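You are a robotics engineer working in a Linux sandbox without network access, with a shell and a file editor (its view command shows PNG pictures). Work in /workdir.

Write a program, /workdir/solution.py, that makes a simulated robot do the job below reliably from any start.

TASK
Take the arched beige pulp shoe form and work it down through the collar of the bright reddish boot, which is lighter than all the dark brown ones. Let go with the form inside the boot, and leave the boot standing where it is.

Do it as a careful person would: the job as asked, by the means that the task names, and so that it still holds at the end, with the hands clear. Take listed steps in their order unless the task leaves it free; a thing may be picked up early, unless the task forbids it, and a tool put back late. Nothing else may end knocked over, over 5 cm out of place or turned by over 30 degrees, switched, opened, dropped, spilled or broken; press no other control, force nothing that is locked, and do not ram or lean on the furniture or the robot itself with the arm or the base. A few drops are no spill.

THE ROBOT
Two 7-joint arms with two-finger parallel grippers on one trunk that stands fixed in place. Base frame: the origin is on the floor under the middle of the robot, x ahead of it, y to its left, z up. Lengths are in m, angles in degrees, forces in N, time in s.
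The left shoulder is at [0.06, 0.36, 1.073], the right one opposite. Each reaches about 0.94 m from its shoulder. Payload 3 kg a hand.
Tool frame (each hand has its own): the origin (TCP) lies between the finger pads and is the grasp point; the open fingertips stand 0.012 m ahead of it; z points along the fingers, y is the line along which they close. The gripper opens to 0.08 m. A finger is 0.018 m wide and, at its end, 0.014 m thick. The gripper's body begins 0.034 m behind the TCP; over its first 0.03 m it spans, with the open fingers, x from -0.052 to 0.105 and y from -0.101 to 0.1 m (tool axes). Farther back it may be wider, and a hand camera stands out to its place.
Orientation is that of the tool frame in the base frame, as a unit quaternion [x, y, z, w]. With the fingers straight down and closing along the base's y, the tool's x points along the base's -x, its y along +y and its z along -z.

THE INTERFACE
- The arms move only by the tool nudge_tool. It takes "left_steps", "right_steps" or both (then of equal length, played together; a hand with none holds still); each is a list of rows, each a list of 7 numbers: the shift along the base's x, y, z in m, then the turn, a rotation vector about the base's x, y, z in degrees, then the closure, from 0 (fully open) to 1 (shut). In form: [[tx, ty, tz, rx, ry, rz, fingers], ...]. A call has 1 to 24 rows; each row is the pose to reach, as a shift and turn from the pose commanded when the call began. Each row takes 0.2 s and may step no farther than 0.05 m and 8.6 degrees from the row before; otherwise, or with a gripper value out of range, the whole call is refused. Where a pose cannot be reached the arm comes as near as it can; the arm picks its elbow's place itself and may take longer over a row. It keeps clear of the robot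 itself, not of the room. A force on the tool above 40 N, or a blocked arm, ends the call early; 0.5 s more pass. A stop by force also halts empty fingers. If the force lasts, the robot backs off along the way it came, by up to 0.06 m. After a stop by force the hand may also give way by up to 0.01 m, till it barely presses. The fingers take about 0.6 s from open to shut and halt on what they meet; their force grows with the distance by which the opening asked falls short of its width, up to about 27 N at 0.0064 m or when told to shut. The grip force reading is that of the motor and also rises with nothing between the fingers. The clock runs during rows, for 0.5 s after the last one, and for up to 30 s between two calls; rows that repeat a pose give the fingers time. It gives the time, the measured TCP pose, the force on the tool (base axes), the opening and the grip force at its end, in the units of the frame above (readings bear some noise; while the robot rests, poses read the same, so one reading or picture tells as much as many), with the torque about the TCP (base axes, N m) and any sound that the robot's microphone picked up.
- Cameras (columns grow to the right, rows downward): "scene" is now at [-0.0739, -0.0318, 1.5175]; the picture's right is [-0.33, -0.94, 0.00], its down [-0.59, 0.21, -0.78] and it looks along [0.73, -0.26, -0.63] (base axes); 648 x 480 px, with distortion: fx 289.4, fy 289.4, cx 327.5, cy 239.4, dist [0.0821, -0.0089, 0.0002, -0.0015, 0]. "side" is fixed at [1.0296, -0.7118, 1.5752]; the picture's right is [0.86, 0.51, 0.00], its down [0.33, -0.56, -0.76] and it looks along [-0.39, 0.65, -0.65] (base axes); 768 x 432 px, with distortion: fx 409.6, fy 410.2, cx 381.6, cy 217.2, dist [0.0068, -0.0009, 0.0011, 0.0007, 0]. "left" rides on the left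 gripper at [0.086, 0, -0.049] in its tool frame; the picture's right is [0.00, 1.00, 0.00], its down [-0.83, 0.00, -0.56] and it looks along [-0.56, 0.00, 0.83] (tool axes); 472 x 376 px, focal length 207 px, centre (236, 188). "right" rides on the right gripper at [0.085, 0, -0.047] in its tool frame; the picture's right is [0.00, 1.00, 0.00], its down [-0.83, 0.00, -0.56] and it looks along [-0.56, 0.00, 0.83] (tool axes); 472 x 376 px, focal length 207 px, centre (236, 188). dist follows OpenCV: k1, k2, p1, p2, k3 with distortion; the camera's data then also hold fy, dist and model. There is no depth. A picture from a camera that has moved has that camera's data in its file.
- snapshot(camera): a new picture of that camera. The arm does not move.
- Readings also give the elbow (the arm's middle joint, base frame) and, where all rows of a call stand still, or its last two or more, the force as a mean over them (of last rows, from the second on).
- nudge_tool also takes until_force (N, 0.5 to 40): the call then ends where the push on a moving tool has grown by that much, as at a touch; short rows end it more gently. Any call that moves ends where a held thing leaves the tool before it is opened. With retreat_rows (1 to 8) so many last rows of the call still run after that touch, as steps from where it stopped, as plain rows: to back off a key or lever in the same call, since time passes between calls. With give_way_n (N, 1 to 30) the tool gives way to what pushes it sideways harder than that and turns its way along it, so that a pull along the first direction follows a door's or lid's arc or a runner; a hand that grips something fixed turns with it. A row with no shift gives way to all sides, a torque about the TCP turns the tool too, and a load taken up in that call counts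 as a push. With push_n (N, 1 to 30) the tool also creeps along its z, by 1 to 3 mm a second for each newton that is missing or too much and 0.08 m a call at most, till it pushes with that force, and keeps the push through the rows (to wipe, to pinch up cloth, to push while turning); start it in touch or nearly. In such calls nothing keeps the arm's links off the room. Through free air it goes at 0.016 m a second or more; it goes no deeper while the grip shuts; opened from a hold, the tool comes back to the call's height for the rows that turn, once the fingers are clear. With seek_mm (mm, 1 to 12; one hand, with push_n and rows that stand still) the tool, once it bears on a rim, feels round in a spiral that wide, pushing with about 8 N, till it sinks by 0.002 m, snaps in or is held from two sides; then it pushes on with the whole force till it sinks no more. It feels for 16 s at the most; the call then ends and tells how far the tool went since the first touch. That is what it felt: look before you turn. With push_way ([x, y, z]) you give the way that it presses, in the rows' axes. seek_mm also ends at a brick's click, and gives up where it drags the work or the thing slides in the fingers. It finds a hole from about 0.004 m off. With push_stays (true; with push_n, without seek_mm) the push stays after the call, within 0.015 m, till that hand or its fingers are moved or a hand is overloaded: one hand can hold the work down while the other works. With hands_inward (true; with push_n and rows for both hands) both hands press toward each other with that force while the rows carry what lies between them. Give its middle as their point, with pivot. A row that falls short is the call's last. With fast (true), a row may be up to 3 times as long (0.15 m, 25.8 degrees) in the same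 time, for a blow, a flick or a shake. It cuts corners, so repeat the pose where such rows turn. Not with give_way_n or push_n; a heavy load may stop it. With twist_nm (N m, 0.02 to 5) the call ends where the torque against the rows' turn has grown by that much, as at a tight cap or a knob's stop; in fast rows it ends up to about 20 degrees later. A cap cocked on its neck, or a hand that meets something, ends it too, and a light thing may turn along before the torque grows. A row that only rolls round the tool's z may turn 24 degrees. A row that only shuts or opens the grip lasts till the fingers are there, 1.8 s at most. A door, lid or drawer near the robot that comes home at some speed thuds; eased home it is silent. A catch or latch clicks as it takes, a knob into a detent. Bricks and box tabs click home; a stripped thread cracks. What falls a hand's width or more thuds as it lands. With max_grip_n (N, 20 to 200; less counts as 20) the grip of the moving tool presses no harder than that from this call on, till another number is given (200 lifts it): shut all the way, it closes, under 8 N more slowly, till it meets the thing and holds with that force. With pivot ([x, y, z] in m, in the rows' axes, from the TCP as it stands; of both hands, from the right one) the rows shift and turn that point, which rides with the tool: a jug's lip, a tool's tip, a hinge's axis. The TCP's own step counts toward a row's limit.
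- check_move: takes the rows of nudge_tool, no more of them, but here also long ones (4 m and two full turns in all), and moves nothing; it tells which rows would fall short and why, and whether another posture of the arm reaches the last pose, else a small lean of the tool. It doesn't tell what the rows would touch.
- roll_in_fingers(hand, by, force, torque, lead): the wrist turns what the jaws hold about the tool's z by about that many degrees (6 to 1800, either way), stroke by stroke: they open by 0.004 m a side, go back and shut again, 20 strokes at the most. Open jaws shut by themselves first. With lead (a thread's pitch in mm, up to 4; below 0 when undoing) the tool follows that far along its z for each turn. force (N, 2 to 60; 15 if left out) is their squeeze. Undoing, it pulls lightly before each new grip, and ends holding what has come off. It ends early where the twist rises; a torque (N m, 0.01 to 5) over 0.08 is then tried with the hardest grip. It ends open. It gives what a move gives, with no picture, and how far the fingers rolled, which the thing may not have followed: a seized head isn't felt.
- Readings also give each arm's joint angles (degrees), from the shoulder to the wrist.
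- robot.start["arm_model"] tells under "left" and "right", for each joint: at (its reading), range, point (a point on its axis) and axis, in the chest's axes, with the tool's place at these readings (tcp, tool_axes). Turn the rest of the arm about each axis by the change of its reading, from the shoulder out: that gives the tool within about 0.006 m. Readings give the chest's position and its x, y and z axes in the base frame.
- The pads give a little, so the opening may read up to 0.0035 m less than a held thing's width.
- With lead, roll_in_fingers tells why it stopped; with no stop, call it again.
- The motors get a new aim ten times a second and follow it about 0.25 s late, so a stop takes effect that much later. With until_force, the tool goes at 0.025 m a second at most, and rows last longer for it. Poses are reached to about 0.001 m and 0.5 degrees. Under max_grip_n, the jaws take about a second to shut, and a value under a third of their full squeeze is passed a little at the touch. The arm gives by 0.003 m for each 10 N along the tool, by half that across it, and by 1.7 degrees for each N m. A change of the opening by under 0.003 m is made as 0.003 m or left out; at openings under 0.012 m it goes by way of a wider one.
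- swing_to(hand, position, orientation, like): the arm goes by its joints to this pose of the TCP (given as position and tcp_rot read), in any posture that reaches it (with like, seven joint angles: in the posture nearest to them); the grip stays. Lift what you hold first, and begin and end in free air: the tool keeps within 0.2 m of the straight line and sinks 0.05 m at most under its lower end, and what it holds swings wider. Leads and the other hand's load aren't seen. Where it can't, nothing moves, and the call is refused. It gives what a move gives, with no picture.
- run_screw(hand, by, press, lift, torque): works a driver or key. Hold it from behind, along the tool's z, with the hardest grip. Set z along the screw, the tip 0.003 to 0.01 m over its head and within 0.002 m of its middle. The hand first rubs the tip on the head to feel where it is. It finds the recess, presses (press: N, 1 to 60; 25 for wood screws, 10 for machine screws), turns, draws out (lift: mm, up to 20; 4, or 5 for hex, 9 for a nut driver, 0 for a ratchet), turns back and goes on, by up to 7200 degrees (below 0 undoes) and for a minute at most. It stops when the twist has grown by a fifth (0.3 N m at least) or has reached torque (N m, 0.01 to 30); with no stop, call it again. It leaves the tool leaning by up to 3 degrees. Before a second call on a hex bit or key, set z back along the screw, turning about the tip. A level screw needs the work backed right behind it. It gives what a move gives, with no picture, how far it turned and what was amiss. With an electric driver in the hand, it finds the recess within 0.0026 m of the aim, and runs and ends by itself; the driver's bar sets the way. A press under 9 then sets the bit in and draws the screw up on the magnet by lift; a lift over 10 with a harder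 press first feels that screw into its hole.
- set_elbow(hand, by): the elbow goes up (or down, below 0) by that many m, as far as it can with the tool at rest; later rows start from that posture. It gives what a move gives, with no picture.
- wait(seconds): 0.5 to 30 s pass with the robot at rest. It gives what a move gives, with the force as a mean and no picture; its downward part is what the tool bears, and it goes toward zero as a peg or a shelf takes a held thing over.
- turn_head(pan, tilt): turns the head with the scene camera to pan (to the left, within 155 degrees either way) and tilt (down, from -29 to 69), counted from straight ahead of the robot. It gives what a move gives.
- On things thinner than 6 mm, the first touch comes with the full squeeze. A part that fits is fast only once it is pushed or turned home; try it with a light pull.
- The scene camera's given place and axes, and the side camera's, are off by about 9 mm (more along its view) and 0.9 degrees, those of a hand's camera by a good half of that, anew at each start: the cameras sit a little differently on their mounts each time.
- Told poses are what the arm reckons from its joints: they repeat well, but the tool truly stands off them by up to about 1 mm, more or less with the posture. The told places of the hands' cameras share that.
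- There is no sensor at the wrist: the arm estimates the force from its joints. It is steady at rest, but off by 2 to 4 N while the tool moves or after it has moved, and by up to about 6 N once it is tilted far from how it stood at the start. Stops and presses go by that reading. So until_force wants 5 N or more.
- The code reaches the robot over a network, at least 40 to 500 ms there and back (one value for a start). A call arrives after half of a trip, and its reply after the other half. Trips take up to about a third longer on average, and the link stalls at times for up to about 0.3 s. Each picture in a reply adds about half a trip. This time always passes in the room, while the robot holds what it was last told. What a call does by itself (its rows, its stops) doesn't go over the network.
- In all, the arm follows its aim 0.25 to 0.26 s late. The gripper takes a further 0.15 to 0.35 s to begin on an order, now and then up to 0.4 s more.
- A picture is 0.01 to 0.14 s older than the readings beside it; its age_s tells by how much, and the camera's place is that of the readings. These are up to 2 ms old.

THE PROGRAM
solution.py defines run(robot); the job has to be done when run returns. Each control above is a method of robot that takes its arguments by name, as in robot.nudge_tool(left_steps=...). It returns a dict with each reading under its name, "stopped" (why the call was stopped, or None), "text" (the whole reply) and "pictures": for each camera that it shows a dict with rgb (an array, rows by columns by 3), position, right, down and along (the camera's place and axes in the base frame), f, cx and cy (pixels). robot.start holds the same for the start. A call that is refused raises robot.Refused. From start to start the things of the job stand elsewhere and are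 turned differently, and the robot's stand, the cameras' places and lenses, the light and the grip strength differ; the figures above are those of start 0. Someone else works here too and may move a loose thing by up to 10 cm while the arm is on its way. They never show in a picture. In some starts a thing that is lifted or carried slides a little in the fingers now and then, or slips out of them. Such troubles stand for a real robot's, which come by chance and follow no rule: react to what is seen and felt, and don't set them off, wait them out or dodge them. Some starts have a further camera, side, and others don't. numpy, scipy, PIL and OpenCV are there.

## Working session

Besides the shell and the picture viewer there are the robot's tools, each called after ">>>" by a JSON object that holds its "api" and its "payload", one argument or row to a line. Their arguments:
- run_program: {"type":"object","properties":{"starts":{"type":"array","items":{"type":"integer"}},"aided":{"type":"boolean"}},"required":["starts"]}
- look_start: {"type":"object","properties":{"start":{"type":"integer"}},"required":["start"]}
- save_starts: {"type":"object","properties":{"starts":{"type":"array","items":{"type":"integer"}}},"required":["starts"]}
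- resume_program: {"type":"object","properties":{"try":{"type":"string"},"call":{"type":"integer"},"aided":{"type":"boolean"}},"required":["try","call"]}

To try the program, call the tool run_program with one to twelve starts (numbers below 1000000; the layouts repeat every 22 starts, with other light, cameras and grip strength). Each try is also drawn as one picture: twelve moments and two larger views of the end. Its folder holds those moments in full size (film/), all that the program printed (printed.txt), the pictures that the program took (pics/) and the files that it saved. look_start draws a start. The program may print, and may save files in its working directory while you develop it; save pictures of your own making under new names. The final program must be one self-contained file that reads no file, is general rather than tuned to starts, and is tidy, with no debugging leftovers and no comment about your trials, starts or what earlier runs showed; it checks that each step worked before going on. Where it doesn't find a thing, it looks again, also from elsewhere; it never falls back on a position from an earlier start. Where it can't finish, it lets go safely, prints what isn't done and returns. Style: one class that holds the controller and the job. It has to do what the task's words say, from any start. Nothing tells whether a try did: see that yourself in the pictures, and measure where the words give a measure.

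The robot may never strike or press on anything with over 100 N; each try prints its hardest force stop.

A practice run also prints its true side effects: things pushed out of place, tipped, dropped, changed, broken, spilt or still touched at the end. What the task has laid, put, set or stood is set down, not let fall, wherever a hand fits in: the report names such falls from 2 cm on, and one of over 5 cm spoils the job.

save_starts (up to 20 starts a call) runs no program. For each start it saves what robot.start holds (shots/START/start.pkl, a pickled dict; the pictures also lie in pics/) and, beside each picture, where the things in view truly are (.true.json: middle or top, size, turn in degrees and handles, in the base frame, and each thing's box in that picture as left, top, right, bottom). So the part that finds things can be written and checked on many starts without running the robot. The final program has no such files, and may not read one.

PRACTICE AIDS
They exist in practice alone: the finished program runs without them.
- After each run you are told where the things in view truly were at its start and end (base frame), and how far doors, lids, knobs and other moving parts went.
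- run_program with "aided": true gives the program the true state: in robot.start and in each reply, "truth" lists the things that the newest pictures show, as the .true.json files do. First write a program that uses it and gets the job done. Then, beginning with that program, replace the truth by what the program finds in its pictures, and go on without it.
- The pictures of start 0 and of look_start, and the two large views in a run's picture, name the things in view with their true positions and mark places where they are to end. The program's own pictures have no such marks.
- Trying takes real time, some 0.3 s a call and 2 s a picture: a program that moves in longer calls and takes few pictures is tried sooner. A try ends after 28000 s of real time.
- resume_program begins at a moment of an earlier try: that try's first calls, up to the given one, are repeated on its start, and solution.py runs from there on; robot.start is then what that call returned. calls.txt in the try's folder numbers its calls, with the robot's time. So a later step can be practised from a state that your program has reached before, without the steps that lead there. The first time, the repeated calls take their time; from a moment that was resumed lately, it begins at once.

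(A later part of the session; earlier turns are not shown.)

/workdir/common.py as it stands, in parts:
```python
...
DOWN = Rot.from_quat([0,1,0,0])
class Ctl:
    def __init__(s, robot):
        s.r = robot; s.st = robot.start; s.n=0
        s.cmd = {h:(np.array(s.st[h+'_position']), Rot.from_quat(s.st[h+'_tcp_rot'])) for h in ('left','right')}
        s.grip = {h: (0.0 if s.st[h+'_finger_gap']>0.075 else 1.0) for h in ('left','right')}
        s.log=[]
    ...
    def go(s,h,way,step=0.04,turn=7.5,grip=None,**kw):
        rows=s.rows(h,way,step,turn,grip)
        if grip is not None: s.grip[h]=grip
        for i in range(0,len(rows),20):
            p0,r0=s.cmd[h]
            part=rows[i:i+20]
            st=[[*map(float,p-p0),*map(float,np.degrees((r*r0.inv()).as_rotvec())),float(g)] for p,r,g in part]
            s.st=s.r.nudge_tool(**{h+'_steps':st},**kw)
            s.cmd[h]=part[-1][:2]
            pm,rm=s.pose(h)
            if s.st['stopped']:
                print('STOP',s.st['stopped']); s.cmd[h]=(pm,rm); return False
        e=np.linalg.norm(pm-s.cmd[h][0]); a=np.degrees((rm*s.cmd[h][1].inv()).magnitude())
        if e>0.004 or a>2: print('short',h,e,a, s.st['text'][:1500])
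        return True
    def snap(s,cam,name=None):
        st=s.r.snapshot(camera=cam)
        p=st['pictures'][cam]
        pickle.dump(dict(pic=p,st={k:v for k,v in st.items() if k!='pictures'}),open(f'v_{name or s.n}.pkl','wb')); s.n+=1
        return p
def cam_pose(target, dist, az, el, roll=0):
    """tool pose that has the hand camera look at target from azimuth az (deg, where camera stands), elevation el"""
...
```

View /workdir/pics/a.png

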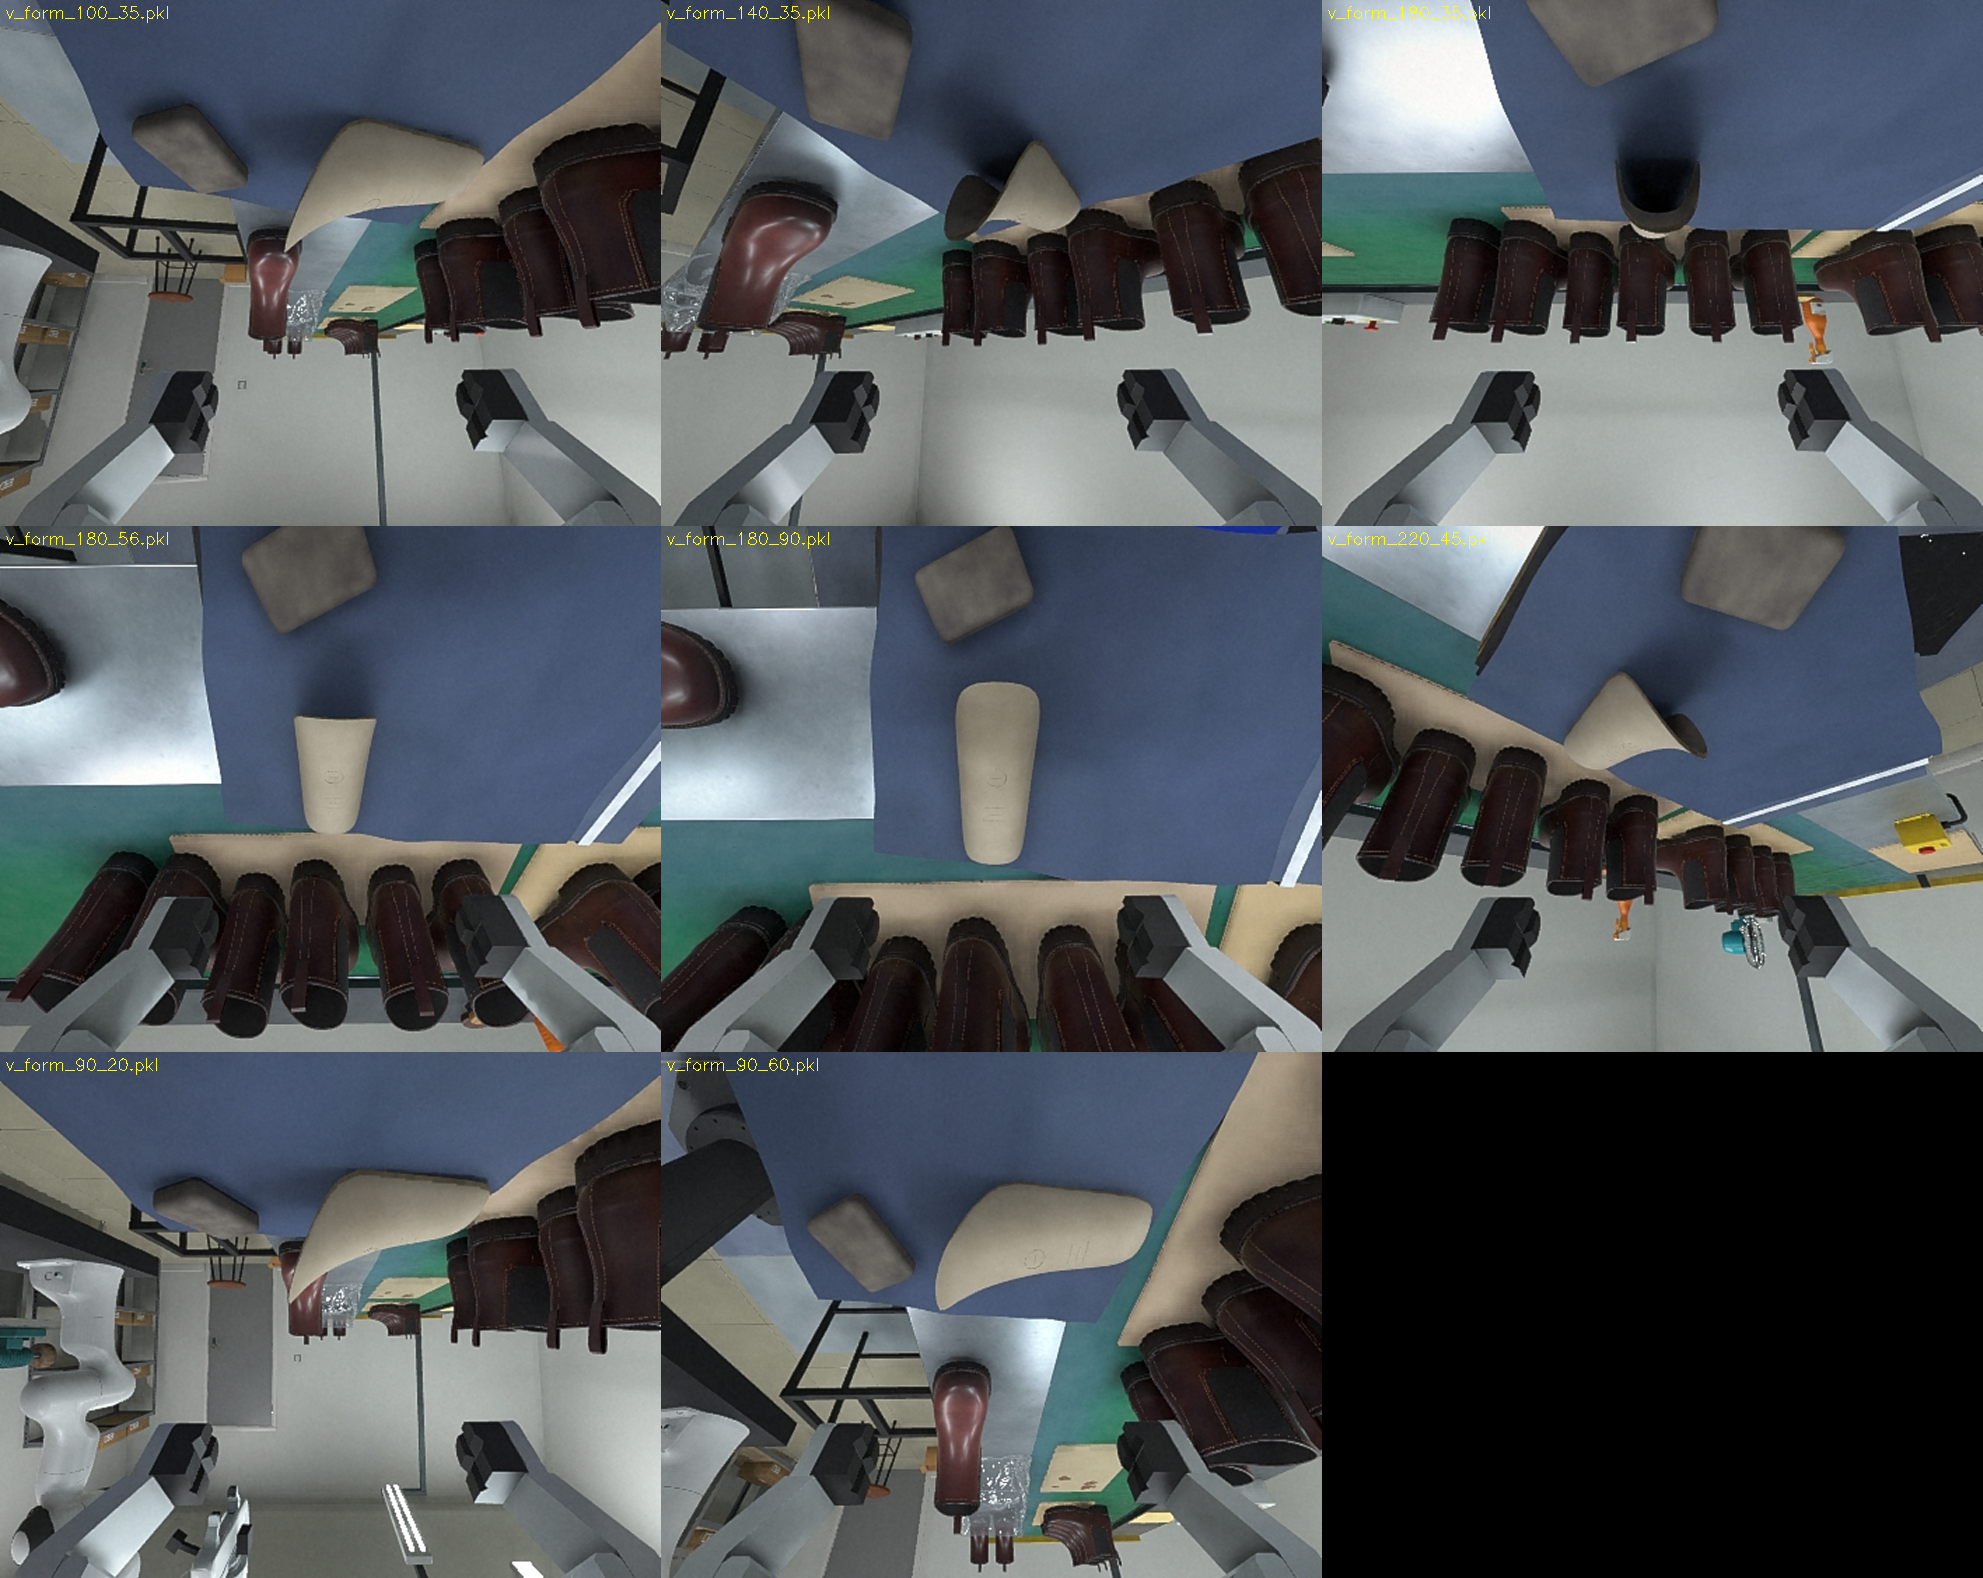

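View /workdir/pics/b.png

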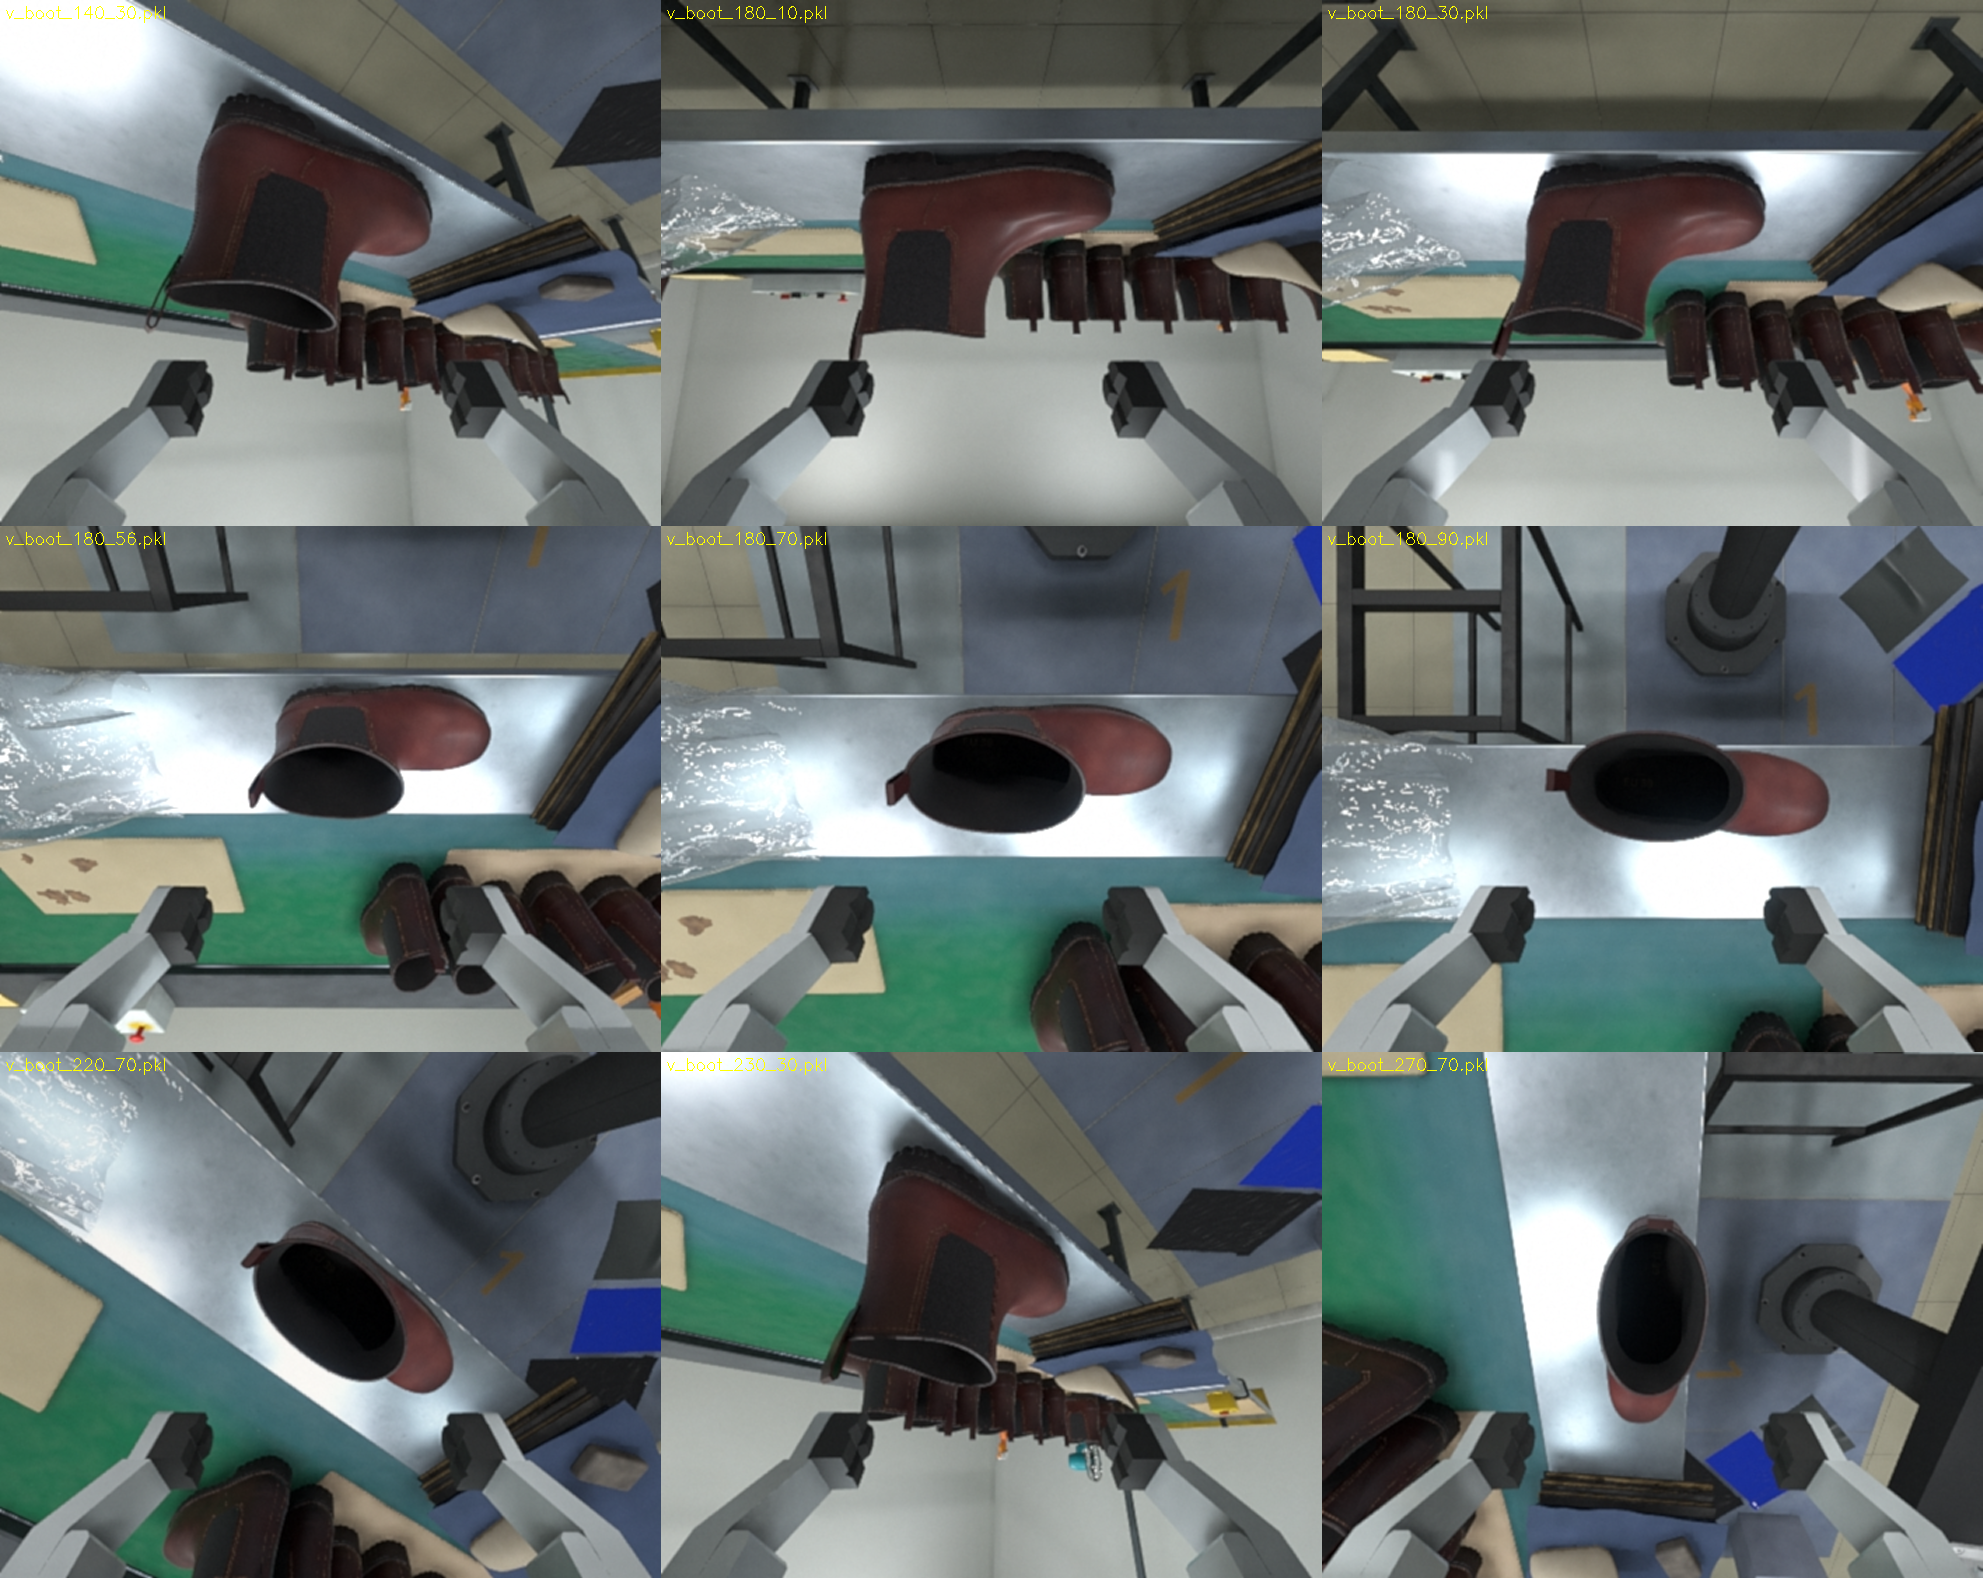

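```bash
cd /workdir; cat > geo.py <<'EOF'
import numpy as np, pickle, cv2
from scipy.spatial.transform import Rotation as Rot
def load(f): return pickle.load(open(f,'rb'))['pic']
def project(p,X):
    X=np.asarray(X,float); d=X-p['position']
    z=d@p['along']; x=(d@p['right'])/z; y=(d@p['down'])/z
    if 'dist' in p:
        k1,k2,p1,p2,k3=p['dist']; r2=x*x+y*y; k=1+k1*r2+k2*r2**2+k3*r2**3
        x,y=x*k+2*p1*x*y+p2*(r2+2*x*x), y*k+p1*(r2+2*y*y)+2*p2*x*y
    return np.stack([p['cx']+p['f']*x,p['cy']+p.get('fy',p['f'])*y],-1)
def ortho(p,o,ex,ey,xr,yr,res=0.0004,gamma=1,grid=0.02):
    xs=np.arange(xr[0],xr[1],res); ys=np.arange(yr[1],yr[0],-res)
    X=np.array(o)+xs[None,:,None]*np.array(ex)+ys[:,None,None]*np.array(ey)
    uv=project(p,X).astype(np.float32)
    im=cv2.remap(p['rgb'][:,:,::-1].copy(),uv[...,0]-.5,uv[...,1]-.5,cv2.INTER_CUBIC)
    im=(255*(im/255.)**gamma).astype(np.uint8)
    ov=im.copy()
    for x in np.arange(np.ceil(xr[0]/grid)*grid,xr[1],grid):
        u=int((x-xr[0])/res); cv2.line(ov,(u,0),(u,im.shape[0]),(0,255,255),1); cv2.putText(im,f'{x*1000:.0f}',(u+2,12),0,.4,(0,255,255))
    for y in np.arange(np.ceil(yr[0]/grid)*grid,yr[1],grid):
        v=int((yr[1]-y)/res); cv2.line(ov,(0,v),(im.shape[1],v),(0,255,255),1); cv2.putText(im,f'{y*1000:.0f}',(2,v-2),0,.4,(0,255,255))
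    return cv2.addWeighted(im,.75,ov,.25,0)
EOF
python3 -c "
from geo import *
d='runs/003_start1/'
a=np.radians(-2); ex=[np.cos(a),np.sin(a),0]; ey=[-np.sin(a),np.cos(a),0]
o=[0.762,0.186,0.815]
A=ortho(load(d+'v_form_90_20.pkl'),o,ex,[0,0,1],(-.11,.11),(-.03,.13),0.00025,grid=.01)
B=ortho(load(d+'v_form_100_35.pkl'),o,ex,[0,0,1],(-.11,.11),(-.03,.13),0.00025,grid=.01)
a=np.radians(87); ex=[np.cos(a),np.sin(a),0]; ey=[-np.sin(a),np.cos(a),0]
o=[0.659,-0.206,0.76]
C=ortho(load(d+'v_boot_180_10.pkl'),o,ex,[0,0,1],(-.176,.176),(-.03,.226),0.0004,.6)
D=ortho(load(d+'v_boot_180_90.pkl'),[0.659,-0.206,0.93],ex,ey,(-.16,.016),(-.064,.064),0.0002,.4,grid=.01)
print(A.shape,C.shape,D.shape)
cv2.imwrite('pics/a.png',np.vstack([np.hstack([A[:640,:880],B[:640,:880]]),np.hstack([C[:640,:880],D[:640,:880]])]))
"
```

```text
(640, 880, 3) (640, 880, 3) (640, 880, 3)
```

View /workdir/pics/a.png

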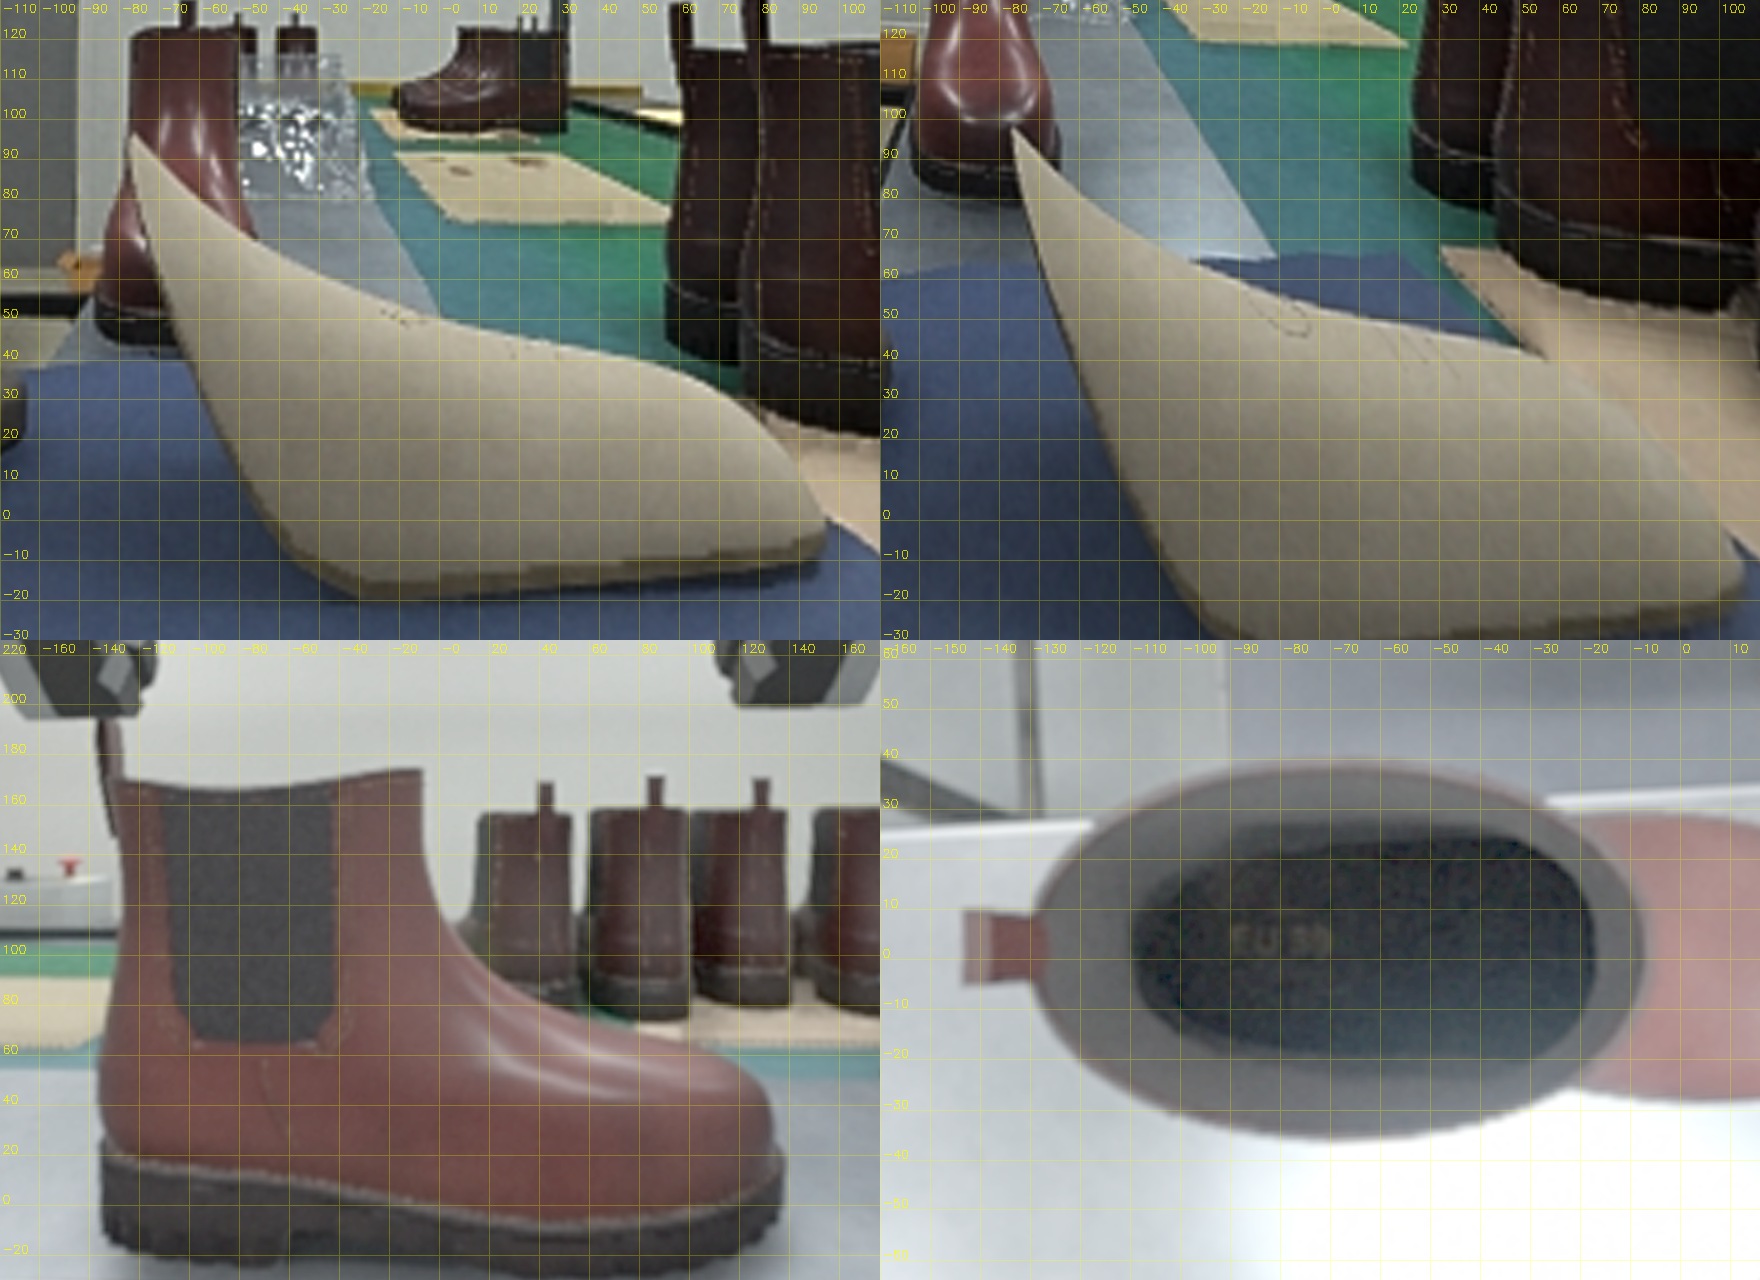

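```bash
cd /workdir; python3 - <<'EOF'
import re
s=open('common.py').read()
s=s.replace("""        e=np.linalg.norm(pm-s.cmd[h][0]); a=np.degrees((rm*s.cmd[h][1].inv()).magnitude())
        if e>0.004 or a>2: print('short',h,e,a, s.st['text'][:1500])
        return True""","""            if 'out of reach' in s.st['text']:
                print([l for l in s.st['text'].split('\\n') if 'out of reach' in l]); s.cmd[h]=(pm,rm); return False
        e=np.linalg.norm(pm-s.cmd[h][0]); a=np.degrees((rm*s.cmd[h][1].inv()).magnitude())
        if e>0.004 or a>2: print('short',h,e,a)
        return True""")
open('common.py','w').write(s)
EOF
cp common.py solution.py
cat >> solution.py <<'EOF'
def run(robot):
    c=Ctl(robot)
    T={t['name']:t for t in robot.start['truth']}
    f=np.array(T['pulp shoe form']['centre'])
    c.go('right',[((0.45,-0.45,1.2),DOWN)])
    for az,el,d in [(180,56,0.18),(180,75,0.17),(150,60,0.17),(120,60,0.17),(90,70,0.17),(90,45,0.17),(90,25,0.18),(90,10,0.2),(60,35,0.19),(30,55,0.19),(0,60,0.19),(60,55,0.18),(120,25,0.19),(150,25,0.19),(180,35,0.19),(180,20,0.2),(210,45,0.19),(240,55,0.19),(270,60,0.19)]:
        p,R=cam_pose(f,d,az,el)
        print(az,el,p.round(3),c.go('left',[(p,R)]))
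        c.snap('left',f'form_{az}_{el}')
    c.go('left',[((0.6,0.2,1.15),DOWN)])
    # right camera looks at the left hand
    for i,g in enumerate([0,1]):
        for j,yaw in enumerate([0,90]):
            c.go('left',[((0.6,0.1,1.15),Rot.from_euler('z',yaw,degrees=True)*DOWN)],grip=g)
            c.go('left',[c.cmd['left']]*4)
            c.snap('left',f'own_{g}_{yaw}')
            p,R=cam_pose((0.6,0.1,1.18),0.3,270,0)
            print(c.go('right',[(p,R)]))
            c.snap('right',f'hand_{g}_{yaw}')
EOF
python3 -c "
from common import *
f=np.array([0.762, 0.186, 0.864])
for az,el,d in [(180,56,0.18),(180,75,0.17),(90,25,0.18),(90,10,0.2),(60,35,0.19),(0,60,.19),(180,20,0.2)]:
    p,R=cam_pose(f,d,az,el); print(az,el,p.round(3),R.as_matrix()[:,2].round(2),R.as_matrix()[:,0].round(2), (p+R.apply([0,.1,-.034])).round(3),(p+R.apply([0,-.1,-.034])).round(3))
print(cam_pose((0.6,0.1,1.18),0.3,270,0)[0])
"
```

```text
180 56 [0.747 0.186 0.965] [-0.  0. -1.] [-1.  0.  0.] [0.747 0.286 0.999] [0.747 0.086 0.999]
180 75 [0.783 0.186 0.955] [-0.33  0.   -0.94] [-0.94  0.    0.33] [0.794 0.286 0.987] [0.794 0.086 0.987]
90 25 [0.762 0.251 0.943] [ 0.   -0.51 -0.86] [ 0.    0.86 -0.51] [0.862 0.269 0.972] [0.662 0.269 0.972]
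90 10 [0.762 0.289 0.927] [-0.   -0.72 -0.7 ] [ 0.    0.7  -0.72] [0.862 0.313 0.95 ] [0.662 0.313 0.95 ]
60 35 [0.791 0.237 0.958] [-0.18 -0.31 -0.93] [ 0.47  0.81 -0.35] [0.884 0.197 0.99 ] [0.711 0.297 0.99 ]
0 60 [0.775 0.186 0.974] [ 0.07  0.   -1.  ] [1.   0.   0.07] [0.773 0.086 1.008] [0.773 0.286 1.008]
180 20 [0.671 0.186 0.943] [ 0.58 -0.   -0.81] [-0.81  0.   -0.58] [0.652 0.286 0.971] [0.652 0.086 0.971]
[ 0.6        -0.11223578  1.2237229 ]
```

>>> {"api": "run_program", "payload": {
  "starts": [1],
  "aided": true
}}

```text
start 1: the program ran to its end; ended at 65 s after 60 calls; force stops 0; side effects: none; picture: runs/004_start1/film.png
truly, at the start (base frame, m): pulp shoe form middle [0.762, 0.186, 0.864], turned -2.0 degrees; reddish left boot middle [0.659, -0.206, 0.859], turned 87.0 degrees; crepe rubber block middle [0.609, 0.171, 0.827], turned -66.0 degrees; wrapping sheet middle [0.71, 0.283, 0.816], its own corners [[0.578, 0.51, 0.818], [0.536, 0.105, 0.817], [0.834, 0.064, 0.818], [0.877, 0.469, 0.816]], 100% lying open
truly, at the end (base frame, m): pulp shoe form middle [0.762, 0.186, 0.864], turned -2.0 degrees; reddish left boot middle [0.659, -0.206, 0.859], turned 87.0 degrees; crepe rubber block middle [0.609, 0.171, 0.827], turned -66.0 degrees; wrapping sheet middle [0.71, 0.283, 0.816], its own corners [[0.578, 0.51, 0.818], [0.536, 0.105, 0.817], [0.834, 0.064, 0.818], [0.877, 0.469, 0.816]], 100% lying open; tied sheet bundle middle [0.707, 0.317, 0.787], turned -96.0 degrees
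180 56 [0.747 0.186 0.965] True
['left hand out of reach, approached as far as the arm can: row 3 (row 3: the arm is stretched; short by 0.006 m and 3.0 degrees)']
180 75 [0.783 0.186 0.955] False
150 60 [0.759 0.188 0.957] True
120 60 [0.76  0.189 0.957] True
90 70 [0.762 0.173 0.956] True
90 45 [0.762 0.213 0.953] True
90 25 [0.762 0.251 0.943] True
90 10 [0.762 0.289 0.927] True
60 35 [0.791 0.237 0.958] True
30 55 [0.782 0.197 0.973] True
0 60 [0.775 0.186 0.974] True
60 55 [0.771 0.201 0.965] True
120 25 [0.725 0.25  0.947] True
150 25 [0.698 0.223 0.947] True
180 35 [0.703 0.186 0.958] True
180 20 [0.671 0.186 0.943] True
210 45 [0.726 0.165 0.967] True
240 55 [0.751 0.166 0.973] True
270 60 [0.762 0.173 0.974] True
True
True
True
True
```

```bash
cd /workdir; python3 - <<'EOF'
from geo import *
import glob
ims=[]
for f in sorted(glob.glob('runs/004_start1/v_form*')):
    im=load(f)['rgb'][60:300,86:386,::-1][::-1,::-1].copy(); im=cv2.resize(im,None,fx=1.3,fy=1.3,interpolation=cv2.INTER_CUBIC); cv2.putText(im,f.split('/')[-1],(5,18),0,0.55,(0,255,255),1); ims.append(im)
ims.append(ims[0]*0)
cv2.imwrite('pics/a.png',np.vstack([np.hstack(ims[r:r+5]) for r in range(0,20,5)]))
ims=[]
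for f,ex in [('hand_0_0',1),('hand_1_0',1),('hand_0_90',1),('hand_1_90',1)]:
    ims.append(ortho(load(f'runs/004_start1/v_{f}.pkl'),(0.6,0.1,1.15),(1,0,0),(0,0,1),(-.13,.13),(-.03,.13),0.0003,grid=.01)[:530,:860])
cv2.imwrite('pics/b.png',np.vstack([np.hstack(ims[:2]),np.hstack(ims[2:])]))
EOF
```

```text
(no output)
```

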